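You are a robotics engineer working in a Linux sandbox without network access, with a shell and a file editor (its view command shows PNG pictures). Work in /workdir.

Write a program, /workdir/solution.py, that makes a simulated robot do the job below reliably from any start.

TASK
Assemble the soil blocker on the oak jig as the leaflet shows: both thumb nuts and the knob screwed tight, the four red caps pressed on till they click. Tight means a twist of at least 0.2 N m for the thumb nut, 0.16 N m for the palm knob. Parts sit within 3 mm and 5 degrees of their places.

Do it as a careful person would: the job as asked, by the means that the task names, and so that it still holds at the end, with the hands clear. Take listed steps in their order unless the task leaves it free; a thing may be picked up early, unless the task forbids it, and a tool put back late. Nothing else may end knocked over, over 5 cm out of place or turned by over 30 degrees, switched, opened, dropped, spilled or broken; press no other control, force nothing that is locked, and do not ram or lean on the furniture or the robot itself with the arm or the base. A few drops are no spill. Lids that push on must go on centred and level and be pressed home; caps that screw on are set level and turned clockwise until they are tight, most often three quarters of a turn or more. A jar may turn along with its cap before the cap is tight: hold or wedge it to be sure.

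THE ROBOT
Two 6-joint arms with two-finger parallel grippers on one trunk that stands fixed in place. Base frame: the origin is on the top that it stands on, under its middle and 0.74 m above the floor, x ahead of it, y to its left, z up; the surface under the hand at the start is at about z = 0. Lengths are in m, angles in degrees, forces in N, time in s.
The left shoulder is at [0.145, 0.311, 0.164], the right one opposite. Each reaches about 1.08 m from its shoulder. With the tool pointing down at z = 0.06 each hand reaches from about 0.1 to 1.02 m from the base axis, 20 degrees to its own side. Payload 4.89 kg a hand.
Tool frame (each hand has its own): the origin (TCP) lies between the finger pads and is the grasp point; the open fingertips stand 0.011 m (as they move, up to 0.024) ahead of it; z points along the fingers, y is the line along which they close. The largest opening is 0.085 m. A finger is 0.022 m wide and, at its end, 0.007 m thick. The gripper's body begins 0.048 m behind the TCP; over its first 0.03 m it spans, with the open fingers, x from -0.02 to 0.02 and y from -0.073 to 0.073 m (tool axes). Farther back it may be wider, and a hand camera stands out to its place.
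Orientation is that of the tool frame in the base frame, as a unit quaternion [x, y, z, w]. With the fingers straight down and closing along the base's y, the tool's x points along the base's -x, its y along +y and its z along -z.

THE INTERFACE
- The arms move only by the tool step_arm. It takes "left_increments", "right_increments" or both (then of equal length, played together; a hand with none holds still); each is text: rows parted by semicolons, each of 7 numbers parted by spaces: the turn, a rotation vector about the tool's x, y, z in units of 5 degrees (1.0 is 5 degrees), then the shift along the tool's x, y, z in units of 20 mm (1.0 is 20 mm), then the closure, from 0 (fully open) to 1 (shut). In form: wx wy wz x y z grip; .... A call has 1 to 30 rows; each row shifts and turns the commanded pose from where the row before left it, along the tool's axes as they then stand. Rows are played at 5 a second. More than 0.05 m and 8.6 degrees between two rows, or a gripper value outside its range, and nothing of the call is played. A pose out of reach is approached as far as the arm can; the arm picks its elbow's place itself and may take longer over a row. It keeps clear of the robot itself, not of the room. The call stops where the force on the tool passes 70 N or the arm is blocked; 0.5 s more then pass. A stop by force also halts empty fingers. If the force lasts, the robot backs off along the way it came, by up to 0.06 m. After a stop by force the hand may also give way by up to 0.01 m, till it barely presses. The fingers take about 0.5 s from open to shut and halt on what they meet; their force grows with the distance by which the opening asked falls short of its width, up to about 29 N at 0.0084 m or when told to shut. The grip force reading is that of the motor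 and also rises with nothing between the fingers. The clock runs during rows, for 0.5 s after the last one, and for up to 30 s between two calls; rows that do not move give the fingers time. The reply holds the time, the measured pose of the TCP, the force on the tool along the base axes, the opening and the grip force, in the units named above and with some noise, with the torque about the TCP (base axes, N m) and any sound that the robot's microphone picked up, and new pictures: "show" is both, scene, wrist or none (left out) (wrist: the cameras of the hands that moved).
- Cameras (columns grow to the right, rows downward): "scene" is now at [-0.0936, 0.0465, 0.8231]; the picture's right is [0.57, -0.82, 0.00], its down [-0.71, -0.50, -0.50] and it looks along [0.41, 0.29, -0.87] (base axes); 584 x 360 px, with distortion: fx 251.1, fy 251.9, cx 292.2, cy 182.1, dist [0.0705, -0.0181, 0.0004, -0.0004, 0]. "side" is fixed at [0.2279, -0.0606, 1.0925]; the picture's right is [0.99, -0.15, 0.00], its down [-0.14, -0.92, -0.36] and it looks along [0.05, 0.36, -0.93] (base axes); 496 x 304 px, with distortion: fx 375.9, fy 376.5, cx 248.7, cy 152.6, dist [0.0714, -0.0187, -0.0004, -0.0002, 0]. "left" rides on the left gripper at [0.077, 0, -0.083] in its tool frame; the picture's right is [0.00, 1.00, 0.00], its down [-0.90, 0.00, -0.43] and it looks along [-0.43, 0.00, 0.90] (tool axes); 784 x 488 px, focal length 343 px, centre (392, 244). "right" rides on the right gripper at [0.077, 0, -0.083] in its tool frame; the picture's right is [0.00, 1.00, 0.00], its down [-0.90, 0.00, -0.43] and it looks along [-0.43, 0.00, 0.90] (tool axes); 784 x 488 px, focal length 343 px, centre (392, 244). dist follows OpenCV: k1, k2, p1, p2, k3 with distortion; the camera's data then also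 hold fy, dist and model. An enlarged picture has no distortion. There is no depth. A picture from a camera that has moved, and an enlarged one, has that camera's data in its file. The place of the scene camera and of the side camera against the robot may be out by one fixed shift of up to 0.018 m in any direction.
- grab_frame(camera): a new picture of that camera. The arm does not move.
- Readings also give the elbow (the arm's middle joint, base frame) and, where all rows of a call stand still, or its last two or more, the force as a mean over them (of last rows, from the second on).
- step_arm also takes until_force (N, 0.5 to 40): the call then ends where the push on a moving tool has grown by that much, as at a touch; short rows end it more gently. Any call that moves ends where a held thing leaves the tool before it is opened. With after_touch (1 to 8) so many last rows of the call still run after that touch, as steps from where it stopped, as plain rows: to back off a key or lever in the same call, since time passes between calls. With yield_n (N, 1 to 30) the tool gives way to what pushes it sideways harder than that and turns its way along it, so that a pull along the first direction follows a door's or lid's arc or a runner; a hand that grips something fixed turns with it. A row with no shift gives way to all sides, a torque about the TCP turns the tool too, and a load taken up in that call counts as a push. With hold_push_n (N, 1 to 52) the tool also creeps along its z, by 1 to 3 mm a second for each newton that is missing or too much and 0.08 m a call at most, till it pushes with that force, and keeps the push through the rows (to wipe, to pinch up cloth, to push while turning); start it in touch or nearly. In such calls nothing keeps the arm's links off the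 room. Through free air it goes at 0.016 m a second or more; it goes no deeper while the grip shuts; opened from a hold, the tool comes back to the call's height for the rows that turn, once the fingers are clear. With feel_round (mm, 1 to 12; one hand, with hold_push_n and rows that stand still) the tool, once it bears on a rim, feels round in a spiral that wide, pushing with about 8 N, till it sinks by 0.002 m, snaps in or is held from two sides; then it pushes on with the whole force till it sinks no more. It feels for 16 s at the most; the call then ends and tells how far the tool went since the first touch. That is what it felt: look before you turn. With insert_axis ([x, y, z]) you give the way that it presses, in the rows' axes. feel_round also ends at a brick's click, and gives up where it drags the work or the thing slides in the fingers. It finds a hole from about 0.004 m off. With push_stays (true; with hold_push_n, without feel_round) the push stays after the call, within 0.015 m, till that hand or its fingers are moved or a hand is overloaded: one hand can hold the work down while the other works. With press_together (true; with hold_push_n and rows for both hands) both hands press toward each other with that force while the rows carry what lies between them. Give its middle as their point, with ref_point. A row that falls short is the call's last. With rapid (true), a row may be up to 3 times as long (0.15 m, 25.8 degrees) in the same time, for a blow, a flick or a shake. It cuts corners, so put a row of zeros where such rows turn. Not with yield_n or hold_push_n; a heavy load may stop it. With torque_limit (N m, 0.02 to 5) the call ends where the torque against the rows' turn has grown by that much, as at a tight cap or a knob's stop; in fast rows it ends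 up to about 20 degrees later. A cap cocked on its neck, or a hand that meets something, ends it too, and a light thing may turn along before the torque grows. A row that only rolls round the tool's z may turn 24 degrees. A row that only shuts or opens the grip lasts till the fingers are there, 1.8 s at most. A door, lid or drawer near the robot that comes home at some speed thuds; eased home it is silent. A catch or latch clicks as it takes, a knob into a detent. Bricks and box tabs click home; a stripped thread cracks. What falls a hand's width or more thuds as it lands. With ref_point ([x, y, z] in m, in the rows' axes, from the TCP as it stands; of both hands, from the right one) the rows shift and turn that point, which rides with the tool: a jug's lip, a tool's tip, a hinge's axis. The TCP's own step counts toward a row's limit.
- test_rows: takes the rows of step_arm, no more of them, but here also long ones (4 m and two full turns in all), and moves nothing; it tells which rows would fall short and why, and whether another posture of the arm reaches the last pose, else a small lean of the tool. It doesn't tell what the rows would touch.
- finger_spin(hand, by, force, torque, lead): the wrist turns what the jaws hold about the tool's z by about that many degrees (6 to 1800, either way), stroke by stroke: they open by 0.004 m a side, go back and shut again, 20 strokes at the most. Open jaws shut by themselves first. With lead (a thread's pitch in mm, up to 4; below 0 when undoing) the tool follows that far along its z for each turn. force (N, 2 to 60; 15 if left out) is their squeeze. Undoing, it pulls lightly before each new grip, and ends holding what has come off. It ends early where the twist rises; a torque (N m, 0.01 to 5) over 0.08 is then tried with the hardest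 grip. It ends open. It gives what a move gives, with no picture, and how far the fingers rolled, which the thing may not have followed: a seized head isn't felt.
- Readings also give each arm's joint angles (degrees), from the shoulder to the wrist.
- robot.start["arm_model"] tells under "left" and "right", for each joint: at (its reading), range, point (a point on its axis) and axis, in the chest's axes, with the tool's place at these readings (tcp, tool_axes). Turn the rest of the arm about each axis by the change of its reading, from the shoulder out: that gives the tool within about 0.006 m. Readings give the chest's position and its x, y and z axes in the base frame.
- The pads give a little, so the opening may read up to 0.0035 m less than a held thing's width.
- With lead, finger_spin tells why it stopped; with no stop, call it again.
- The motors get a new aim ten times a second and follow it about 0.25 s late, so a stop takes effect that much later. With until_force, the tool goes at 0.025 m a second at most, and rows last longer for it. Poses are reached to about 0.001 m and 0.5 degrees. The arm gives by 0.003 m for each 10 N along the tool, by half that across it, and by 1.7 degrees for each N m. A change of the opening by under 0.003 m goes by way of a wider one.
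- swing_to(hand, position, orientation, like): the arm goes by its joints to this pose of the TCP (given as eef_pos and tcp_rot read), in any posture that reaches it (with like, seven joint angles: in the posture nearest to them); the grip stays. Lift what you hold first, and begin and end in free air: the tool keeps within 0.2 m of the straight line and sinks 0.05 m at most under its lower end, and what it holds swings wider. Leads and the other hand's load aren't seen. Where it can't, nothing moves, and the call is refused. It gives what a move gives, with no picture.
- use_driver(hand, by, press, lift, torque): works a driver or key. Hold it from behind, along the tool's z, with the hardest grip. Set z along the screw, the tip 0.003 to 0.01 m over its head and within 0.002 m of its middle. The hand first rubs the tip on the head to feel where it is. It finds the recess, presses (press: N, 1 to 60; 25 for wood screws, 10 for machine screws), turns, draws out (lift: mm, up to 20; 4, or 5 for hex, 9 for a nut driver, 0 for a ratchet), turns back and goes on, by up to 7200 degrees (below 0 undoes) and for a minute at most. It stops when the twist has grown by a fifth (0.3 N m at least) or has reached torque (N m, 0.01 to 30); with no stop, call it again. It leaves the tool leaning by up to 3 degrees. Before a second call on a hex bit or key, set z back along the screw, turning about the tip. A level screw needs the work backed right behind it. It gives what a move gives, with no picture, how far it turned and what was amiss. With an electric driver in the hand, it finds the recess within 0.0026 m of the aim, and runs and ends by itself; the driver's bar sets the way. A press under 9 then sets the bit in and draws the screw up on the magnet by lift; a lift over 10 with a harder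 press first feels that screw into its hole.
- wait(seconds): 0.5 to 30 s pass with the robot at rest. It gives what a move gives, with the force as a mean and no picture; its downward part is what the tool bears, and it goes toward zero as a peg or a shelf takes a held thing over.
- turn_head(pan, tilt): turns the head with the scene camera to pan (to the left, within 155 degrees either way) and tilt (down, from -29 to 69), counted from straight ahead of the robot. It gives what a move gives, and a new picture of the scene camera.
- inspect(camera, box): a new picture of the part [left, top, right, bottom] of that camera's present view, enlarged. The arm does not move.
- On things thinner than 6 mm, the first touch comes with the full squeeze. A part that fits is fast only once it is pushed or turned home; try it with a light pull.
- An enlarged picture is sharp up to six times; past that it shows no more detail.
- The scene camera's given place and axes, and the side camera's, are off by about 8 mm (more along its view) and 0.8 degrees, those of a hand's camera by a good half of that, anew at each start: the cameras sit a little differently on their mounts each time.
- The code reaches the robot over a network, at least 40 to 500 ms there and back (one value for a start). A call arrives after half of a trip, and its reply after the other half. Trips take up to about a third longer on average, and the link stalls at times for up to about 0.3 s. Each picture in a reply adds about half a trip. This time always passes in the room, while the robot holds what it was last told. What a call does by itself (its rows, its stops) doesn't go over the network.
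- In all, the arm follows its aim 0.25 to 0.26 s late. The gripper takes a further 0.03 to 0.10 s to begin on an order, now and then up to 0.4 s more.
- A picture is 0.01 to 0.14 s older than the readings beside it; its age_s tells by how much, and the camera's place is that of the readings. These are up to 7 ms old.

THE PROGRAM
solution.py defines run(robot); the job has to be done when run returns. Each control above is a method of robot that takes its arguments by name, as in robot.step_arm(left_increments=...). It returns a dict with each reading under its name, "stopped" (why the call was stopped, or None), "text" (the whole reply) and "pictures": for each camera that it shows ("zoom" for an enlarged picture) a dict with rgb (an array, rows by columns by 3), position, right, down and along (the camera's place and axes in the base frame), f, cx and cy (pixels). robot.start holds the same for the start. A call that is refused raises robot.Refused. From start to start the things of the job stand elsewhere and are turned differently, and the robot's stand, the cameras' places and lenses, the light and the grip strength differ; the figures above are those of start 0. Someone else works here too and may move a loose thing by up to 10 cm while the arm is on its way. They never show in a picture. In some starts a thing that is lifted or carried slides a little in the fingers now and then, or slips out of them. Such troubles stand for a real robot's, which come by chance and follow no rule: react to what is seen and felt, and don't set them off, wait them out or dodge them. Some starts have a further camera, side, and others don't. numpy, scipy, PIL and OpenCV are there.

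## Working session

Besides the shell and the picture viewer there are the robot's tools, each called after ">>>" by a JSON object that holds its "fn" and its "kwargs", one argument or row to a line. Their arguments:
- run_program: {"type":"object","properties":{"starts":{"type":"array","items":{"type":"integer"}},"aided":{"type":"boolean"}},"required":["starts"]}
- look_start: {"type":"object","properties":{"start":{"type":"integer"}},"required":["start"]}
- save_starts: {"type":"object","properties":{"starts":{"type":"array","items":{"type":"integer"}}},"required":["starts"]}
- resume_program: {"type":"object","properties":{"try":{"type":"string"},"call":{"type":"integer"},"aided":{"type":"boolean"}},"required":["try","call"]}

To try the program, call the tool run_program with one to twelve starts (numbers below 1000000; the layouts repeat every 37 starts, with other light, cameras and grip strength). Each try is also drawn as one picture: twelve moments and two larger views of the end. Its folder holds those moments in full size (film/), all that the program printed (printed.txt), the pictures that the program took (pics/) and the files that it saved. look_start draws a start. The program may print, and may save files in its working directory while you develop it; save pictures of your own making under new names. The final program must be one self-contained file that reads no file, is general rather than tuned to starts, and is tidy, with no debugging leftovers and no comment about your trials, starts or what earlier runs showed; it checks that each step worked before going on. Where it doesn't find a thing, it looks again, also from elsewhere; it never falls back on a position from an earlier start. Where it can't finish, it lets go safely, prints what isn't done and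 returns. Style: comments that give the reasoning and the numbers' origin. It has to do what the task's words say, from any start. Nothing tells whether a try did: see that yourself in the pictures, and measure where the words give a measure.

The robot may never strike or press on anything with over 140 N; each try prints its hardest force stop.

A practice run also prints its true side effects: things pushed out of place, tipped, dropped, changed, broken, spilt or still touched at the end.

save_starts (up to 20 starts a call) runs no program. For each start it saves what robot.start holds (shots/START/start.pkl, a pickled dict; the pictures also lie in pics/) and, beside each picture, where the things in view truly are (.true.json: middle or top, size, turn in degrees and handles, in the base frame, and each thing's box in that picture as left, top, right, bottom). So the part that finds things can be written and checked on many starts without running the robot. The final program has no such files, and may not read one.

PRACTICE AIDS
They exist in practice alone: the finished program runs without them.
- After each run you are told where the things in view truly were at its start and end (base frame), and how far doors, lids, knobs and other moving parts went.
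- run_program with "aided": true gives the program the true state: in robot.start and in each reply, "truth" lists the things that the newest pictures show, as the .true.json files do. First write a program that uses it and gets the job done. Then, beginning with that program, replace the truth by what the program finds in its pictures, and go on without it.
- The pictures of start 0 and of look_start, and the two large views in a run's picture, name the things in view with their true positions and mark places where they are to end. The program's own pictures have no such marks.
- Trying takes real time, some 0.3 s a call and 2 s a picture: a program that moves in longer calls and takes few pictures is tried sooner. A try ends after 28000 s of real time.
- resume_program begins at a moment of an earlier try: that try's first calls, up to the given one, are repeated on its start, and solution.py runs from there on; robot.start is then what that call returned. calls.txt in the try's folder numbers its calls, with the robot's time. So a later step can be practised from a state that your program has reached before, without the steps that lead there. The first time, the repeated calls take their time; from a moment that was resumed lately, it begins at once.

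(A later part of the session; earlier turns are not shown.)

View /workdir/v/m1.png

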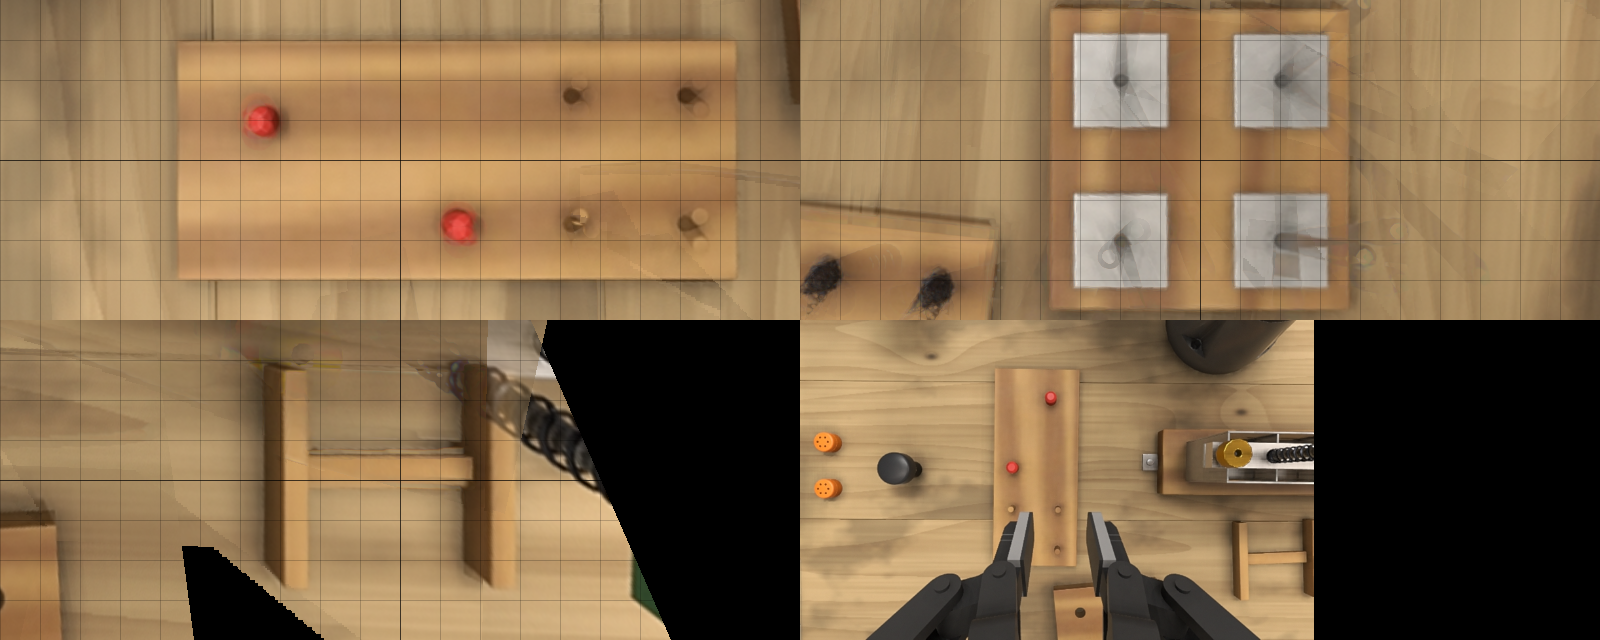

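```bash
cd /workdir; ls; wc -l src/*.py; cat mk.sh; cat src/0_head.py src/a_geometry.py src/b_shapes.py
```

```text
ba0.py
dev.py
e1.py
e10.py
e11.py
e12.py
e13.py
e14.py
e2.py
e20.py
e3.py
e4.py
e5.py
e6.py
e7.py
e7b.py
e8.py
e9.py
ed.py
exp_common.py
fit1.py
lg.sh
lib0.py
lib1.py
mk.sh
montage.py
pics
res.py
resume_state.py
runs
shots
showD.py
solution.py
src
start0
t1.py
t10.py
t11.py
t12.py
t13.py
t14.py
t15.py
t2.py
t20.py
t21.py
t22.py
t23.py
t3.py
t30.py
t31.py
t32.py
t33.py
t34.py
t35.py
t4.py
t5.py
t6.py
t7.py
t8.py
t9.py
trace.py
v
x1.py
   13 src/0_head.py
   94 src/a_geometry.py
  209 src/b_shapes.py
  134 src/c_camera.py
   85 src/d_fit.py
  157 src/e_scan.py
  147 src/f_hand.py
   81 src/g_parts.py
  177 src/h_plan.py
  527 src/i_job.py
 1624 total
#!/bin/bash
cat /workdir/src/*.py "$@" > /workdir/solution.py
import functools
import itertools
from dataclasses import dataclass

import cv2
import numpy as np
from scipy import ndimage
from scipy.optimize import least_squares
from scipy.spatial import ConvexHull
from scipy.spatial.distance import cdist
from scipy.spatial.transform import Rotation as Rot


# ---------------------------------------------------------------- geometry
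UP = np.array([0.0, 0.0, 1.0])
ARM_BASE = np.array([0.06, 0.42, 0.164])  # where the left arm's first two axes meet


def spin(angle):
    """Rotation matrix of a turn about the vertical (radians)."""
    return Rot.from_rotvec(angle * UP).as_matrix()


def down(yaw, lean=0.0):
    """Tool axes with the fingers down (degrees).

    At yaw 0 the fingers close along the base's y and the camera is on the
    robot's side. A positive lean moves the wrist away from the camera's side.
    """
    return spin(np.radians(yaw)) @ Rot.from_euler("y", 180 + lean, degrees=True).as_matrix()


def angles(axes):
    """Yaw, roll and lean of the tool, in degrees, as down() counts them."""
    return Rot.from_matrix(axes @ down(0).T).as_euler("ZXY", degrees=True)


def turn_between(a, b):
    """Rotation vector, in the base's axes, that takes axes a to axes b."""
    return Rot.from_matrix(b @ a.T).as_rotvec()


def wrap(angle, period):
    """The angle of least size that equals this one, given a symmetry period."""
    return (angle + period / 2) % period - period / 2


def unit(v):
    return v / np.maximum(np.linalg.norm(v, axis=-1, keepdims=True), 1e-12)


class Pose:
    """Place p and axes R of a tool or part. A part's z is its upright axis."""

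    def __init__(self, p, R=None):
        self.p = np.array(p, float)
        self.R = np.eye(3) if R is None else np.array(R, float)

    def __matmul__(self, other):
        return Pose(self.p + self.R @ other.p, self.R @ other.R)

    def inv(self):
        return Pose(-self.R.T @ self.p, self.R.T)

    def at(self, *point):
        return self.p + self.R @ np.array(point, float)

    def carry(self, points):
        """Points of this frame, in the frame that the pose is given in."""
        return self.p + points @ self.R.T

    def shifted(self, by):
        return Pose(self.p + by, self.R)

    def at_height(self, z):
        return Pose([self.p[0], self.p[1], z], self.R)

    def turned(self, centre, turn):
        """The pose after the rotation matrix `turn` about a point."""
        return Pose(centre + turn @ (self.p - centre), turn @ self.R)

    @property
    def yaw(self):
        return np.arctan2(self.R[1, 0], self.R[0, 0])

    @property
    def tilt(self):
        return np.degrees(np.arccos(np.clip(self.R[2, 2], -1, 1)))


def between(a, b, t):
    """A tool pose on the way from a to b. The yaw never goes round by the
    back, where the wrist has its stop."""
    mix = (1 - t) * angles(a.R) + t * angles(b.R)
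    return Pose(a.p + t * (b.p - a.p),
                Rot.from_euler("ZXY", mix, degrees=True).as_matrix() @ down(0))


def line(start, goal, step, turn=7.0):
    """Tool poses along a straight move that starts and ends gently."""
    rows = max(np.linalg.norm(goal.p - start.p) / step,
               np.linalg.norm(angles(goal.R) - angles(start.R)) / turn)
    speed = np.ones(int(np.ceil(rows)) + 2 if rows > 1 else 1)
    speed[[0, -1]] *= 0.4
    return [between(start, goal, t) for t in np.cumsum(speed) / speed.sum()]


# ------------------------------------------------------------------ shapes
# Sizes in this section are in mm. They were measured on the parts in enlarged
# pictures and by touch. A part's origin is the middle of its foot, x its length.
MM = 0.001
PITCH = 51.25                                # of the posts, cells and rod holes
CELLS = PITCH * np.array([1.5, 0.5, -0.5, -1.5])
STUD = 120.0                                 # from the mould's middle to a stud
FULL_OPEN = 0.085
BORDER, HOLE, RIDGE = range(3)               # kinds of edge


def block(length, width, low, high, x=0.0, y=0.0):
    """Corners of a box."""
    return np.array(list(itertools.product((x - length / 2, x + length / 2),
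                                           (y - width / 2, y + width / 2), (low, high))))


def turned(*profile, x=0.0):
    """Corners of a round piece with this profile of (height, radius)."""
    angles = np.linspace(0, 2 * np.pi, 32, endpoint=False)
    return np.array([(x + r * np.cos(a), r * np.sin(a), z) for z, r in profile for a in angles])


def edge(a, b, face, other_face, outward, kind, spacing):
    """Samples along an edge: place, extent, its two faces, outward, kind."""
    count = max(1, round(np.linalg.norm(b - a) / spacing))
    places = a + (np.arange(count)[:, None] + 0.5) / count * (b - a)
    return np.c_[places, np.tile([*(b - a) / count, *face, *other_face, *outward, kind], (count, 1))]


def hole(corners, face=UP):
    """The rim of a hole in a flat face."""
    corners = corners * MM
    return np.vstack([edge(a, b, face, face, unit(corners.mean(0) - (a + b) / 2), HOLE, 0.003)
                      for a, b in zip(corners, np.roll(corners, 1, 0))])


def bore(radius, z, x=0.0, face=UP):
    return hole(turned((z, radius), x=x)[::2], face)


def ridge(a, b):
    """The bright top of a thin wall."""
    a, b = np.array(a) * MM, np.array(b) * MM
    return edge(a, b, UP, UP, unit(np.cross(b - a, UP)), RIDGE, 0.003)


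class Solid:
    """A convex piece."""

    def __init__(self, corners):
        self.hull = ConvexHull(corners * MM)
        self.planes = np.unique(self.hull.equations.round(6), axis=0)

    def edges(self, spacing):
        hull, found = self.hull, []
        for i, (facet, neighbours) in enumerate(zip(hull.simplices, hull.neighbors)):
            for k, j in enumerate(neighbours):
                n, m = hull.equations[[i, j], :3]
                if i < j and n @ m < 0.9999:
                    found.append(edge(*hull.points[np.delete(facet, k)], n, m, unit(n + m),
                                      BORDER, spacing))
        return np.vstack(found)

    def skin(self, spacing):
        """Points all over the surface."""
        found = []
        for corners in self.hull.points[self.hull.simplices]:
            n = int(np.linalg.norm(corners - np.roll(corners, 1, 0), axis=1).max() / spacing) + 1
            shares = [(i, j, n - i - j) for i in range(n + 1) for j in range(n + 1 - i)]
            found.append(np.array(shares) / n @ corners)
        found = np.vstack(found)
        return found[np.unique(np.round(found / spacing * 1.5), axis=0, return_index=True)[1]]

    def gap(self, points):
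        """About how far the points are outside; below zero inside."""
        return (points @ self.planes[:, :3].T + self.planes[:, 3]).max(-1)

    def cut(self, points, ways, margin=0.0):
        """Where the lines from the points along `ways` enter and leave the piece."""
        here = points @ self.planes[:, :3].T + self.planes[:, 3] - margin
        rise = ways @ self.planes[:, :3].T
        crossing = -here / np.where(abs(rise) < 1e-12, 1e-12, rise)
        return (np.where(rise < -1e-12, crossing, -np.inf).max(-1),
                np.where(rise < -1e-12, np.inf, crossing).min(-1))

    def hides(self, points, eye):
        """Whether the piece lies between the eye and each point."""
        enters, leaves = self.cut(points, eye - points)
        return np.maximum(enters, 0) < np.minimum(leaves, 1)


class Shape:
    """What a part looks like: convex pieces, and marks on their faces.

    Seen from above it shows best at the height `level`, and looks the same
    after a turn by `period` degrees (0 for any). `tint` weighs the log colour
    so that the part is higher than anything round it; a part that has one is
    fitted by its outline in that signal alone. `bulk` are pieces that take up
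    room but show no dependable edge.
    """

    def __init__(self, name, level, period, pieces, marks=(), bulk=(), tint=None, spacing=3.0):
        self.name, self.level, self.period = name, level * MM, period
        self.tint = None if tint is None else np.array(tint, np.float32)
        self.solids = [Solid(corners) for corners in (*pieces, *bulk)]
        self.samples = np.vstack([s.edges(spacing * MM) for s in self.solids[:len(pieces)]]
                                 + list(marks))
        self.corners = np.vstack([s.hull.points for s in self.solids])
        self.middle = (self.corners.min(0) + self.corners.max(0)) / 2
        self.size = np.ptp(self.corners, axis=0).max()
        self.skin = np.vstack([s.skin(np.clip(self.size / 30, 0.003, 0.02)) for s in self.solids])

    def edges_from(self, eye):
        """Places, extents, outward directions and kinds of the edges in sight."""
        place, _, n, m, _, kind = np.split(self.samples, [3, 6, 9, 12, 15], axis=1)
        first, second = (((eye - place) * face).sum(1) > 0 for face in (n, m))
        crease = ((n * m).sum(1) < 0.6) & (self.tint is None)  # over 53 degrees
        seen = self.samples[(first != second) | first & second & (crease | (kind[:, 0] != BORDER))]
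        lifted = seen[:, :3] + 0.0002 * (seen[:, 6:9] + seen[:, 9:12])
        seen = seen[~np.any([s.hides(lifted, eye) for s in self.solids], axis=0)]
        return seen[:, :3], seen[:, 3:6], seen[:, 12:15], seen[:, 15]


RED, DARK = (1, -1, 0), (-0.6, -0.3, 0.2)
ROD_TIP = ((138, 3.95), (141.3, 2))
JIG = Shape("jig", 66, 180, [block(272, 90, 0, 20)]
            + [np.r_[block(47.5, 47.5, 20, 61, x), block(40, 40, 61, 66, x)] for x in CELLS],
            [hole(block(15, 15, 66, 66, x)[[0, 2, 6, 4]]) for x in CELLS], spacing=8)
MOULD = Shape("mould", 75, 180, [block(30, 24, 82, 85, x) for x in (-119, 119)]
              + [turned((85, 3), (103, 3), (105, 2), x=x) for x in (-STUD, STUD)],
              [ridge((-101, y, 75), (101, y, 75)) for y in (-26.05, 26.05)]
              + [ridge((x, -24, 75), (x, 24, 75)) for x in (-102.9, -PITCH, 0, PITCH, 102.9)],
              bulk=[block(208, 54, 0, 75)], spacing=4)
EJECTOR = Shape("ejector", 12, 90, [block(46.5, 46.5, 10, 12), turned((12, 3.95), *ROD_TIP)],
                bulk=[block(12, 12, 0, 10)])
ROD = Shape("rod", 141, 0, [turned((132, 3.95), *ROD_TIP)], [bore(2, 141.3)], spacing=2)
GUIDE_BAR = Shape("guide bar", 10, 180, [block(268, 24, 0, 10)],
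                  [bore(r, z, x, face) for z, face in ((10, UP), (0, -UP))
                   for x, r in [(x, 5) for x in CELLS] + [(-STUD, 3.8), (STUD, 3.8)]], spacing=5)
PRESS_BAR = Shape("press bar", 10, 180, [block(190, 24, 0, 10), turned((10, 3.9), (22, 3.9))],
                  [bore(5, z, x, face) for z, face in ((10, UP), (0, -UP)) for x in CELLS], spacing=8)
NUT = Shape("thumb nut", 14, 0, [turned((0, 12.15), (0.6, 12.75), (13.4, 12.75), (14, 12.15))],
            [bore(r, z, face=face) for z, face in ((14, UP), (0, -UP)) for r in (3.5, 12.15)])
SPRING = Shape("spring", 65, 0, [turned((0.5, 6.85), (65.5, 6.85))], tint=DARK)
CAP = Shape("cap", 12, 0, [turned((0, 7.9), (12.4, 7.9), (15, 5))], tint=RED, spacing=2)
KNOB = Shape("knob", 42, 0, [turned((0, 11.5), (23.5, 11.5)), turned((23.5, 11.5), (29.6, 18)),
                             turned((29.6, 20.75), (42.3, 20.75), (45, 14), (46, 5))], tint=DARK)


SEEN = 0.55  # a true fit mostly has a quality of 0.7 and more, a chance one under 0.4
FAINT = 0.3  # bright steel that mirrors the wood round it shows less


class Thing:
    """A shape at a pose."""

    def __init__(self, shape, pose):
        self.shape, self.pose = shape, pose
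        self.sure = SEEN  # the quality of fit that shows it to be there

    @property
    def middle(self):
        return self.pose.at(*self.shape.middle)

    @property
    def corners(self):
        return self.pose.carry(self.shape.corners)

    def gap(self, points):
        local = self.pose.inv().carry(points)
        return np.min([piece.gap(local) for piece in self.shape.solids], axis=0)

    def hides(self, points, eye):
        local = self.pose.inv()
        return np.any([piece.hides(local.carry(points), local.carry(eye))
                       for piece in self.shape.solids], axis=0)


# The leaflet's easel leans on the wall at the back right of the work.
EASEL = Thing(Shape("easel", 0, 0, [np.r_[block(190, 430, 0, 0), block(90, 430, 290, 290, x=50)]], spacing=50),
              Pose([0.645, -0.043, 0]))


def fingertip(opening):
    """How far the tips stand ahead of the TCP (m): 12 mm open, 25 mm shut, on an arc."""
    return np.sqrt(0.0575 ** 2 - (opening / 2 - 0.0057) ** 2) - 0.032


@functools.lru_cache(maxsize=None)
def fingers(opening):
    """Pads, finger backs and links in the tool frame, as pictures of the hand show them."""
    tip, pad = fingertip(opening) / MM, opening / 2 / MM
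    side = [block(22, 8, tip - 39, tip, y=pad + 4.3),
            np.r_[block(16, 6, tip - 8, tip - 8, y=pad + 11),
                  block(28, 10, tip - 50, tip - 38, y=pad + 10)],
            np.r_[block(30, 30, tip - 50, tip - 42, y=pad + 17),
                  block(38, 58 + pad / 7, -74 - pad / 2, -63, y=37 + pad / 14)]]
    return [Solid(corners * [1, sign, 1]) for corners in side for sign in (1, -1)]


# The palm, the barrel, the box on its side, and the camera with its bracket.
HAND_BODY = [Solid(corners) for corners in (
    np.r_[block(24, 50, -50, -48), block(24, 84, -104, -80)], turned((-200, 38), (-104, 38)),
    block(24, 34, -120, -84, x=-42),
    np.array([(x, y, z) for x, z in ((38, -125), (38, -117), (64, -95), (89, -84), (99, -105), (76, -116))
              for y in (-17, 17)]))]
```

```bash
cd /workdir; cat src/c_camera.py src/d_fit.py
```

```text
# ------------------------------------------------------------------ camera
# The hand camera in the tool frame, from the robot's data sheet.
CAMERA = Pose([0.0769, 0.0, -0.0827],
              np.array([[0, 1, 0], [-0.9025, 0, -0.4307], [-0.4307, 0, 0.9025]]).T)
PICTURE, FOCAL_LENGTH = np.array([784.0, 488.0]), 343.0


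def mount_pose(mount):
    return Pose(mount[3:], Rot.from_rotvec(mount[:3]).as_matrix())


class View:
    """A hand-camera picture, with the mount's error taken out of its pose."""

    def __init__(self, picture, opening, mount):
        u, _, vt = np.linalg.svd(np.array([picture[k] for k in ("right", "down", "along")]).T)
        self.given = Pose(picture["position"], u @ vt)
        self.tool = self.given @ CAMERA.inv()
        self.fingers = fingers(round(opening, 3))
        self.set_mount(mount)
        self.f = picture["f"]
        self.c = np.array([picture["cx"], picture["cy"]]) - 0.5  # to array indices
        self.rgb = np.ascontiguousarray(picture["rgb"])
        # Log brightness makes an edge's strength independent of the lighting;
        # the offset keeps the grain in dark places from counting as edges.
        self.levels = [np.log(self.rgb.astype(np.float32) + 12)]
        for _ in range(4):
            self.levels.append(cv2.pyrDown(self.levels[-1]))

    def set_mount(self, mount):
        pose = self.given @ mount_pose(mount)
        self.p, self.R = pose.p, pose.R

    def depth(self, points):
        return (points - self.p) @ self.R[:, 2]

    def project(self, points):
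        d = (points - self.p) @ self.R
        return self.c + self.f * d[..., :2] / np.maximum(d[..., 2:], 1e-4)

    def ray(self, pixels):
        n = (pixels - self.c) / self.f
        return unit(np.concatenate([n, np.ones_like(n[..., :1])], -1) @ self.R.T)

    def inside(self, pixels, margin=4):
        rows, columns = self.rgb.shape[:2]
        u, v = pixels[..., 0], pixels[..., 1]
        return (u > margin) & (u < columns - 1 - margin) & (v > margin) & (v < rows - 1 - margin)

    def shows(self, points):
        """Which points are in the picture and not behind a finger."""
        local = self.tool.inv()
        seen = self.inside(self.project(points))
        for piece in self.fingers:
            seen &= ~piece.hides(local.carry(points), local.carry(self.p))
        return seen

    def covered(self, things=()):
        """A mask of the pixels that show the fingers or one of the things."""
        mask = np.zeros(self.rgb.shape[:2], np.uint8)
        for pose, solids in [(self.tool, self.fingers)] + [(t.pose, t.shape.solids) for t in things]:
            for piece in solids:
                corners = pose.carry(piece.hull.points)
                depth = self.depth(corners)[:, None] - 0.01
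                ahead = depth[:, 0] > 0
                if ahead.any():  # what is behind the lens is cut off
                    share = depth[ahead, None] / (depth[ahead, None] - depth[~ahead])
                    cuts = corners[ahead, None] + share * (corners[~ahead] - corners[ahead, None])
                    outline = self.project(np.vstack([corners[ahead], *cuts])).astype(np.int32)
                    cv2.fillConvexPoly(mask, cv2.convexHull(outline), 1)
        return mask

    def on_fingers(self, pixels):
        """Which of a 2-D array of pixels show the fingers."""
        q = np.clip(pixels, -10, 5000).astype(np.float32)
        return cv2.remap(self.covered(), q[..., 0], q[..., 1], cv2.INTER_NEAREST) > 0

    def sample(self, pixels, level=0):
        """Log colour at a 2-D array of pixels; each level is twice as blurred."""
        q = np.clip(pixels / 2 ** level, -10, 5000).astype(np.float32)
        return cv2.remap(self.levels[level], q[..., 0], q[..., 1], cv2.INTER_LINEAR,
                         borderMode=cv2.BORDER_REPLICATE)


def calibrate_mount(views):
    """Find how the camera sits on the hand: (turn, shift) in its own axes.

    Rays to one speck of wood grain from two poses meet only if the mount is
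    right, so their miss is minimised over all matched specks. Returns the
    mount and the places of the specks that agree with it.
    """
    sift = cv2.SIFT_create(nfeatures=2500, contrastThreshold=0.01, enable_precise_upscale=True)
    specks = []
    for view in views:
        grey = cv2.cvtColor(view.rgb, cv2.COLOR_RGB2GRAY)
        mask = np.full(grey.shape, 255, np.uint8)
        mask[295:, :300] = mask[295:, 485:] = 0  # the open fingers
        keys, marks = sift.detectAndCompute(grey, mask)
        pixels = np.array([k.pt for k in keys])
        specks.append((unit(np.c_[(pixels - view.c) / view.f, np.ones(len(keys))]), marks))
    pairs = []
    for i, j in itertools.combinations(range(len(views)), 2):
        for a, b in cv2.BFMatcher().knnMatch(specks[i][1], specks[j][1], k=2):
            if a.distance < 0.75 * b.distance:
                pairs.append([i, j, *specks[i][0][a.queryIdx], *specks[j][0][a.trainIdx]])
    pairs = np.array(pairs)
    axes = np.array([v.given.R for v in views])
    places = np.array([v.given.p for v in views])

    def rays(mount, which, local):
        k = which.astype(int)
        turned = local @ Rot.from_rotvec(mount[:3]).as_matrix().T
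        return places[k] + axes[k] @ mount[3:], np.einsum("nij,nj->ni", axes[k], turned)

    def meet(mount):
        p, a = rays(mount, pairs[:, 0], pairs[:, 2:5])
        q, b = rays(mount, pairs[:, 1], pairs[:, 5:8])
        n = np.cross(a, b)
        sine = np.maximum(np.linalg.norm(n, axis=1), 1e-6)
        s, t = ((np.cross(q - p, d) * n).sum(1) / sine ** 2 for d in (b, a))
        miss = ((q - p) * n).sum(1) / sine / np.hypot(s, t) * views[0].f
        return miss, p + s[:, None] * a, sine

    # An uncorrected mount misses by under 15 px; the work lies near the bench.
    mount = np.zeros(6)
    miss, points, sine = meet(mount)
    pairs = pairs[(abs(miss) < 15) & (sine > 0.1) & (abs(points[:, 2] - 0.1) < 0.18)]
    for scale in (4.0, 1.5, 0.4):
        mount = least_squares(lambda m: meet(m)[0], mount, loss="cauchy", f_scale=scale,
                              x_scale=1e-3).x
    miss, points, _ = meet(mount)
    return mount, points[abs(miss) < 0.7]


# ----------------------------------------------------------------- fitting
def match_edges(shape, pose, view, reach, among):
    """Look across each of the shape's edges, up to `reach` (m), for it in the picture.

    Returns the edge points, the normals of the planes of sight through what
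    was found, how clear each find is (0 for none), the size of a pixel there
    and how long a piece of edge each point stands for, as it is seen.
    """
    points, along, outward, kind = shape.edges_from(pose.inv().carry(view.p))
    points, along, outward = pose.carry(points), along @ pose.R.T, outward @ pose.R.T
    seen = view.shows(points)
    for thing in among:
        seen[seen] = ~thing.hides(points[seen], view.p)
    points, along, outward, kind = points[seen], along[seen], outward[seen], kind[seen]
    if not len(points):
        return points, points, kind, kind, kind
    pixel = view.depth(points) / view.f
    spots = view.project(points)
    tangent = view.project(points + along / 2) - view.project(points - along / 2)
    length, tangent = np.linalg.norm(tangent, axis=1) * pixel, unit(tangent)
    normal = tangent[:, ::-1] * [-1, 1]
    normal *= np.sign(((view.project(points + 1e-4 * outward) - spots) * normal).sum(1))[:, None]
    # A wide search uses a blurred picture, where fine texture is gone.
    span = max(reach / np.median(pixel), 2.0)
    level = int(np.clip(np.log2(span / 3), 0, 4))
    step = 2 ** level / 2
    offsets = step * np.arange(-int(span / step) - 6, int(span / step) + 7)
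    line = spots[:, None] + offsets[:, None] * normal[:, None]
    profile = sum(view.sample(line + k * step * tangent[:, None], level) for k in (-3, 0, 3)) / 3
    # Scaled so that a sharp step reads as its height in log colour.
    slope = ndimage.gaussian_filter1d(profile, 2, axis=1, order=1) * 6
    contrast = np.sqrt((slope ** 2).mean(2)) if shape.tint is None else -slope @ shape.tint
    width = max(2.0, 0.0006 / np.median(pixel) / step)  # a wall's top is 1.3 mm wide
    contrast[kind == RIDGE] = -3 * width ** 2 * ndimage.gaussian_filter1d(
        profile[kind == RIDGE].mean(2), width, axis=1, order=2)
    peak = np.zeros(contrast.shape, bool)
    peak[:, 1:-1] = (contrast[:, 1:-1] >= contrast[:, :-2]) & (contrast[:, 1:-1] > contrast[:, 2:])
    appeal = np.sqrt(contrast.clip(0)) * peak * (abs(offsets) <= span) * np.exp(-(offsets / span) ** 2)
    rows, best = np.arange(len(points)), appeal.argmax(1).clip(1, len(offsets) - 2)
    a, b, c = (contrast[rows, best + k] for k in (-1, 0, 1))
    shift = offsets[best] + step * ((a - c) / np.minimum(2 * (a - 2 * b + c), -1e-9)).clip(-1, 1)
    found = spots + shift[:, None] * normal
    planes = unit(np.cross(view.ray(found), view.ray(found + tangent)))
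    # Wood grain reaches a contrast of about 0.05, a part's edge 0.2 and more.
    clear = np.clip((b - 0.04) / 0.12, 0, 1) * (appeal[rows, best] > 0)
    return points, planes, clear, pixel, length


def fit(shape, pose, views, slack, reach=0.004, frame=None, among=()):
    """Move the shape until its edges lie on those in the pictures.

    `slack` is how far off the pose may be along and about the axes of `frame`
    (mm, degrees; by default upright at the shape's middle). The things `among`
    may hide some of it. Returns the pose and its quality: the share of the
    edges in sight that the pictures confirm, or nan if it is out of sight.
    """
    middle = pose.at(*shape.middle)
    frame = frame or Pose(middle)
    among = [thing for thing in among if thing.gap(middle[None])[0] < shape.size / 2 + 0.06]
    freedom = np.kron(np.eye(2), frame.R) * np.r_[np.array(slack[:3]) * MM, np.radians(slack[3:])]
    start, amount = pose, np.zeros(6)
    reaches = [reach] * 2 + [r for r in (0.004, 0.002, 0.001, 0.001, 0.0006) if r <= reach]
    for reach in reaches:
        matches = [match_edges(shape, pose, view, reach, among) for view in views]
        eyes = np.vstack([np.tile(view.p, (len(m[0]), 1)) for view, m in zip(views, matches)])
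        points, planes, clear, pixel, length = (np.concatenate(column) for column in zip(*matches))
        if len(points) < 12:
            return start, np.nan
        points = pose.inv().carry(points)
        noise = np.maximum(0.4 * pixel, max(0.0002, reach / 4))
        for _ in range(4):
            placed = pose.carry(points)
            miss = ((placed - eyes) * planes).sum(1)
            pivot = frame.p + freedom[:3] @ amount
            slope = np.c_[planes, np.cross(placed - pivot, planes)] @ freedom
            # Neighbouring samples err alike, so all together count as 30.
            weight = clear / (noise ** 2 + miss ** 2) * 30 * length / length.sum()
            amount -= np.linalg.solve(slope.T * weight @ slope + np.eye(6),
                                      slope.T @ (weight * miss) + amount)
            shift, turn = np.split(freedom @ amount, 2)
            pose = start.turned(frame.p, Rot.from_rotvec(turn).as_matrix()).shifted(shift)
    miss = ((pose.carry(points) - eyes) * planes).sum(1)
    return pose, np.average(clear * (abs(miss) < np.maximum(pixel, 0.0004)), weights=length)
```

```bash
cd /workdir; cat src/e_scan.py src/f_hand.py
```

```text
# --------------------------------------------------------------- searching
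BENCH = np.array([(0.03, 0.72), (-0.15, 0.72)])  # the part of it that is searched: x, y
VOXEL = 0.003
SPACE = (*(np.ptp(BENCH, axis=1) / VOXEL).astype(int), 70)  # voxels, up to the rods' tips
# Weights of the log colour that pass 1 where it is too grey, too dark, too red
# or too yellow for wood. Shadows and grain stay under half of that.
NOT_WOOD = np.array([(-4.5, 0, 4.5), (-1, -0.5, 0.33), (2, -2, 0), (-1.7, 5, -3.3)], np.float32)
MARGIN = np.ones((9, 9))  # pixels round a known thing that may still be part of it


def directions(vectors, shape):
    """Edge directions as complex numbers. Without a tint it is not known which
    side is brighter, so the angle is doubled to make opposite ones agree."""
    z = vectors[..., 0] + 1j * vectors[..., 1]
    return z if shape.tint is not None else z * z / np.maximum(abs(z), 1e-9)


def edge_map(shape, views, area, height, cell):
    """Edges in a level plane over `area`, averaged over the views.

    Edges that really are at this height fall together; others smear out.
    """
    x, y = np.meshgrid(*(np.arange(low, high, cell, dtype=np.float32) for low, high in area),
                       indexing="ij")
    points = np.dstack([x, y, np.full_like(x, height)])
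    total, count = np.zeros(x.shape, np.complex64), np.zeros(x.shape, np.float32)
    for view in views:
        pixels = view.project(points)
        seen = view.inside(pixels) & ~view.on_fingers(pixels)
        if not seen.any():
            continue
        blur = np.log2(cell * view.f / np.median(view.depth(points[seen])))
        colour = cv2.GaussianBlur(view.sample(pixels, int(np.clip(blur, 0, 4))), (0, 0), 0.7)
        signal = colour if shape.tint is None else -(colour @ shape.tint)[..., None]
        edges = 2.5 * directions(np.stack(np.gradient(signal, axis=(0, 1)), -1), shape).mean(-1)
        total += seen * edges * abs(edges) / (abs(edges) ** 2 + 0.12 ** 2)  # levels off at 1
        count += seen
    return points, total / np.maximum(count, 2)


def scan(shape, lie, views, area, keep):
    """The `keep` likeliest poses in `area`, for a part that lies like the pose
    `lie` but for a shift along the bench and a turn about the vertical."""
    upright = lie.tilt < 1
    middle = lie.at(*shape.middle)
    height = lie.p[2] + shape.level if upright else middle[2]
    cell = np.clip(shape.size / 130, 0.001, 0.002)
    border = shape.size / 2 + 0.01
    points, edges = edge_map(shape, views, [(a - border, b + border) for a, b in area], height, cell)
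    places, _, outward, _ = shape.edges_from(lie.inv().carry(middle + UP))
    places, outward = lie.carry(places) - middle * [1, 1, 0], outward @ lie.R.T
    near = abs(places[:, 2] - height) < (0.004 if upright else 0.015)
    places, outward = places[near], unit(outward[near, :2])
    half = int(np.linalg.norm(places[:, :2], axis=1).max() / cell) + 2
    period = np.radians(shape.period if upright else 360)
    channels = [cv2.GaussianBlur(part.astype(np.float32), (0, 0), 0.8) for part in (edges.real, edges.imag)]
    best, best_yaw = np.full(edges.shape, -1.0), np.zeros(edges.shape)
    # Steps of the turn that move the part's far end by a cell and a half.
    for yaw in np.arange(0, max(period, 1e-6), 1.5 / half):
        turn = spin(yaw)[:2, :2]
        stencil = np.zeros((2 * half + 1, 2 * half + 1), np.complex64)
        cells = np.round(places[:, :2] @ turn.T / cell).astype(int) + half
        np.add.at(stencil, tuple(cells.T), directions(outward @ turn.T, shape) / len(cells))
        score = sum(cv2.filter2D(channel, -1, part.copy(), borderType=cv2.BORDER_CONSTANT)
                    for channel, part in zip(channels, (stencil.real, stencil.imag)))
        best_yaw[score > best] = yaw
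        best = np.maximum(best, score)
    inner = int(border / cell)
    best[:inner] = best[-inner:] = best[:, :inner] = best[:, -inner:] = -1
    peaks = np.argwhere((best == cv2.dilate(best, np.ones((13, 13)))) & (best > 0.08))
    peaks = sorted(map(tuple, peaks), key=lambda k: -best[k])[:keep]
    centred = lie.shifted(-middle * [1, 1, 0])
    return [(best[k], Pose(points[k] * [1, 1, 0], spin(best_yaw[k])) @ centred) for k in peaks]


class Backdrop:
    """The bench as it was first seen, against which a fallen part stands out by its colour."""

    def __init__(self, views, things, height):
        self.height = height
        self.wood = np.median(np.vstack([view.levels[0][view.covered(things) == 0][::20] for view in views])
                              @ NOT_WOOD.T, axis=0)
        seen, odd = np.zeros((2, *SPACE[:2]), np.uint8)
        for view in views:
            seen |= self.layer(1 - view.covered(), view, 0)
            odd |= self.layer(self.not_wood(view) & (1 - cv2.dilate(view.covered(things), MARGIN)), view, 0)
        odd = cv2.dilate(cv2.morphologyEx(odd, cv2.MORPH_OPEN, np.ones((3, 3))), np.ones((3, 3)))
        row, column = ((ARM_BASE[:2] - BENCH[:, 0]) / VOXEL).astype(int)
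        cv2.circle(odd, (int(column), int(row)), int(0.09 / VOXEL), 1, -1)  # the arm's foot mirrors the wood
        self.plain = seen & (1 - odd)

    def not_wood(self, view):
        signals = cv2.GaussianBlur(view.levels[0], (0, 0), 0.8) @ NOT_WOOD.T - self.wood
        return cv2.dilate((signals.max(-1) > 1).astype(np.uint8), np.ones((3, 3)))

    def to_picture(self, view, level):
        """The homography from a layer of voxels to the view's pixels."""
        lens = np.array([[view.f, 0, view.c[0]], [0, view.f, view.c[1]], [0, 0, 1]])
        corner = [*BENCH[:, 0], self.height + level * VOXEL] - view.p
        return lens @ view.R.T @ np.c_[[0, VOXEL, 0], [VOXEL, 0, 0], corner]

    def layer(self, mask, view, level):
        return cv2.warpPerspective(mask, self.to_picture(view, level), SPACE[1::-1],
                                   flags=cv2.INTER_NEAREST | cv2.WARP_INVERSE_MAP)

    def evidence(self, view, things):
        """Where the view ought to show plain wood, 1 if it does and 2 if not; elsewhere 0."""
        free = cv2.warpPerspective(self.plain, self.to_picture(view, 0), view.rgb.shape[1::-1])
        return (free & (1 - cv2.dilate(view.covered(things), MARGIN))) * (1 + self.not_wood(view))

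    def lumps(self, views, things):
        """The points of each lump of voxels where the views agree on something unknown."""
        hits, misses = np.zeros((2, *SPACE), np.uint8)
        for view in views:
            evidence = self.evidence(view, things)
            for k in range(SPACE[2]):
                layer = self.layer(evidence, view, k + 0.5)
                hits[..., k] += layer == 2
                misses[..., k] += layer == 1
        filled = (hits >= 2) & (hits >= 4 * misses)
        labels, count = ndimage.label(ndimage.binary_dilation(filled, iterations=2))
        points = [*BENCH[:, 0], self.height + VOXEL / 2] + VOXEL * np.argwhere(filled)
        found = [points[labels[filled] == k + 1] for k in range(count)]
        return sorted((lump for lump in found if len(lump) >= 30), key=len, reverse=True)  # a cap fills 100

    def fill(self, lump, shape, lies, views, things):
        """For each of the lies, the pose near it in which the shape's outline best
        stays within the lump's in all views. Random poses are bred for that."""
        maps = []
        for view in views:
            evidence = self.evidence(view, things)
            outside = cv2.distanceTransform((evidence < 2).astype(np.uint8), cv2.DIST_L2, 3)
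            outside *= view.depth(lump.mean(0)) / view.f / MM
            maps.append(np.where(evidence == 0, outside.clip(0, 4), outside.clip(0, 8)).astype(np.float32))
        random, count, found = np.random.default_rng(0), 1500, []
        skin = random.choice(shape.skin, 80) - shape.middle
        for lie in lies:
            turns = Rot.from_rotvec(np.outer(random.uniform(0, 2 * np.pi, count), UP)) * Rot.from_matrix(lie.R)
            middles = random.choice(lump, count) - turns.apply(random.choice(skin, count))
            for spread in np.geomspace(0.012, 0.0005, 20):
                points = middles[:, None] + skin @ turns.as_matrix().transpose(0, 2, 1)
                clearance = points[..., 2].min(1) - self.height
                rise = np.outer(np.maximum(-clearance, 0), UP)
                points, middles = points + rise[:, None], middles + rise
                cost = 20 * clearance.clip(0)  # things tend to lie low
                for view, costs in zip(views, maps):
                    q = view.project(points).clip(-10, 5000).astype(np.float32)
                    cost += cv2.remap(costs, q[..., 0], q[..., 1], cv2.INTER_NEAREST,
                                      borderValue=4).mean(1) / len(views)
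                best = np.repeat(np.argsort(cost)[:count // 10], 10)
                pose = Pose(middles[best[0]], turns[best[0]].as_matrix()) @ Pose(-shape.middle)
                shift, turn = spread * random.normal(size=(2, count, 3)) * random.uniform(size=(count, 1))
                middles, turns = middles[best] + shift, Rot.from_rotvec(3 * turn / shape.size) * turns[best]
            found.append(pose)
        return found


# -------------------------------------------------------------------- hand
class Dropped(Exception):
    """The held part has left the fingers."""


class Setback(Exception):
    """One try at a step failed; another may still work."""


class Hand:
    """The left hand: moves to poses, feels, and takes calibrated pictures."""

    def __init__(self, robot):
        self.robot = robot
        self.mount = np.zeros(6)
        self.bias = np.zeros(3)  # where the camera's data put the TCP, less its reading
        self.load = None         # the held thing, with its pose in the tool frame
        self.clicked = False
        self.read(robot.start)
        self.aim = self.pose     # the commanded pose, which rows count from
        self.closure = 1 - min(self.width / FULL_OPEN, 1)

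    def read(self, reply):
        self.pose = Pose(reply["left_eef_pos"] + self.bias,
                         Rot.from_quat(reply["left_tcp_rot"]).as_matrix())
        self.force = np.array(reply.get("left_mean force", reply["left_contact_force"]))
        self.moment = np.array(reply["left_moment"])
        self.width = float(np.clip(reply["left_width"], 0, FULL_OPEN))
        self.stopped = reply["stopped"]
        self.clicked |= any(line.startswith("heard") and ("snap" in line or "click" in line)
                            for line in reply["text"].splitlines())

    def rows(self, path):
        """The text for (pose, closure) points, and the poses that it commands."""
        rows, aims = [], [self.aim]
        for pose, closure in path:
            # The robot rounds rows to 0.01 degrees and 0.1 mm. Rounding
            # here lets each row make up what the one before it lost.
            step = aims[-1].inv() @ pose
            turn = Rot.from_matrix(step.R).as_rotvec(degrees=True).round(2)
            shift = step.p.round(4)
            rows.append(" ".join(f"{v:.4f}" for v in (*turn / 5, *shift / 0.02, closure)))
            aims.append(aims[-1] @ Pose(shift, Rot.from_rotvec(turn, degrees=True).as_matrix()))
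        return ";".join(rows), aims

    def play(self, path, still=0, **options):
        """Go through (pose, closure) points, one row each. False if stopped early."""
        path = list(path) + [path[-1]] * still
        while path:
            rows, aims = self.rows(path[:30])
            self.read(self.robot.step_arm(left_increments=rows, **options))
            self.aim = self.command_left(aims) if self.stopped else aims[-1]
            self.closure = path[:30][-1][1]
            path = [] if self.stopped else path[30:]
            if self.load and self.width < 0.003:
                self.load = None
                raise Dropped()
        return not self.stopped

    def command_left(self, poses):
        """A stop by torque leaves the command at the measured pose; any other
        leaves it on the path, as far as the tool got."""
        if "torque" in self.stopped:
            return self.pose
        fine = [between(a, b, t) for a, b in zip(poses, poses[1:]) for t in np.linspace(0, 1, 21)]
        return min(fine, key=lambda q: np.linalg.norm(q.p - self.pose.p)
                   + 0.1 * np.linalg.norm(turn_between(q.R, self.pose.R)))

    def reaches(self, goal):
        """Whether the robot itself says that it can come down to this pose."""
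        above = goal.shifted(0.06 * UP)
        poses = line(self.aim, above, step=1.0, turn=120.0)[1:-1] + [above, goal]
        rows, _ = self.rows([(pose, self.closure) for pose in poses])
        return "every row is in reach" in self.robot.test_rows(left_increments=rows)["text"]

    def move(self, goal, step=0.035):
        self.follow(line(self.aim, goal, step))

    def follow(self, poses):
        """Go through the poses in free air."""
        goal = poses[-1]
        self.play([(pose, self.closure) for pose in poses], still=1)
        # The joints stick by about 1 mm and 0.1 degrees; a larger gap means
        # that the command is no longer where it was thought to be.
        if (np.linalg.norm(self.pose.p - self.aim.p) > 0.003
                or np.linalg.norm(turn_between(self.pose.R, self.aim.R)) > 0.007):
            self.aim = self.pose
        if (np.linalg.norm(self.pose.p - goal.p) > 0.01
                or np.linalg.norm(turn_between(self.pose.R, goal.R)) > 0.05):
            raise Setback(f"the hand did not get to its goal ({self.stopped or 'out of reach'})")

    def settle(self, goal, within, tip=(0, 0, 0), length=0.0):
        """Go to the goal till a tool point, and all within `length` of it, is
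        no more than `within` beside its place.

        The joints stick by about half a millimetre, anew after each move, and
        keep that error on the way straight down. So the hand bobs until the
        error happens to be small, and takes only part of it for a lasting one.
        """
        self.move(goal, step=0.015)
        for _ in range(10):
            miss = goal.at(*tip) - self.pose.at(*tip)
            twist = turn_between(self.pose.R, goal.R)[2]
            if np.hypot(*miss[:2]) + length * abs(twist) < within:
                break
            aim = self.aim.shifted(0.4 * miss * [1, 1, 0])
            if length * abs(twist) > within / 2:
                aim = aim.turned(aim.at(*tip), spin(0.4 * twist))
            if np.linalg.norm(aim.p - goal.p) > 0.004:
                break  # something holds the hand; it is not to be forced
            self.play([(aim.shifted(0.004 * UP), self.closure), (aim, self.closure)])

    def feel(self, way, force, step=0.003):
        """Shift by `way` until the push grows by `force`. True if it did."""
        count = max(1, int(np.ceil(np.linalg.norm(way) / step)))
        poses = [self.aim.shifted(way * (k + 1) / count) for k in range(count)]
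        return not self.play([(pose, self.closure) for pose in poses], until_force=force)

    def lower_to(self, height, force, step=0.003):
        """Go straight down till the TCP is at this height or the push grows by `force`."""
        return self.feel(UP * (height - self.pose.p[2]), force, step)

    def open_to(self, width):
        self.load = None
        self.play([(self.aim, 1 - width / FULL_OPEN)])

    def shut(self):
        self.play([(self.aim, 1.0)], still=1)

    def look(self):
        picture = self.robot.grab_frame(camera="left")["pictures"]["left"]
        return View(picture, self.width, self.mount)

    def look_at(self, points):
        """An enlarged picture of these points, with 12 mm of room round them."""
        seen = (self.pose @ CAMERA @ mount_pose(self.mount)).inv().carry(points)
        depth = np.maximum(seen[:, 2:], 0.05)
        low, high = (PICTURE / 2 + FOCAL_LENGTH * (seen[:, :2] + room) / depth for room in (-0.012, 0.012))
        low, high = low.min(0).clip(0, PICTURE), high.max(0).clip(0, PICTURE)
        half = PICTURE / 2 * np.clip(((high - low) / PICTURE).max(), 1 / 6, 1)  # sharp up to 6 times
        if half[0] > 0.45 * PICTURE[0]:
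            return self.look()
        middle = np.clip((low + high) / 2, half, PICTURE - half)
        box = [int(v) for v in (*(middle - half), *(middle + half))]
        return View(self.robot.inspect(camera="left", box=box)["pictures"]["zoom"], self.width, self.mount)
```

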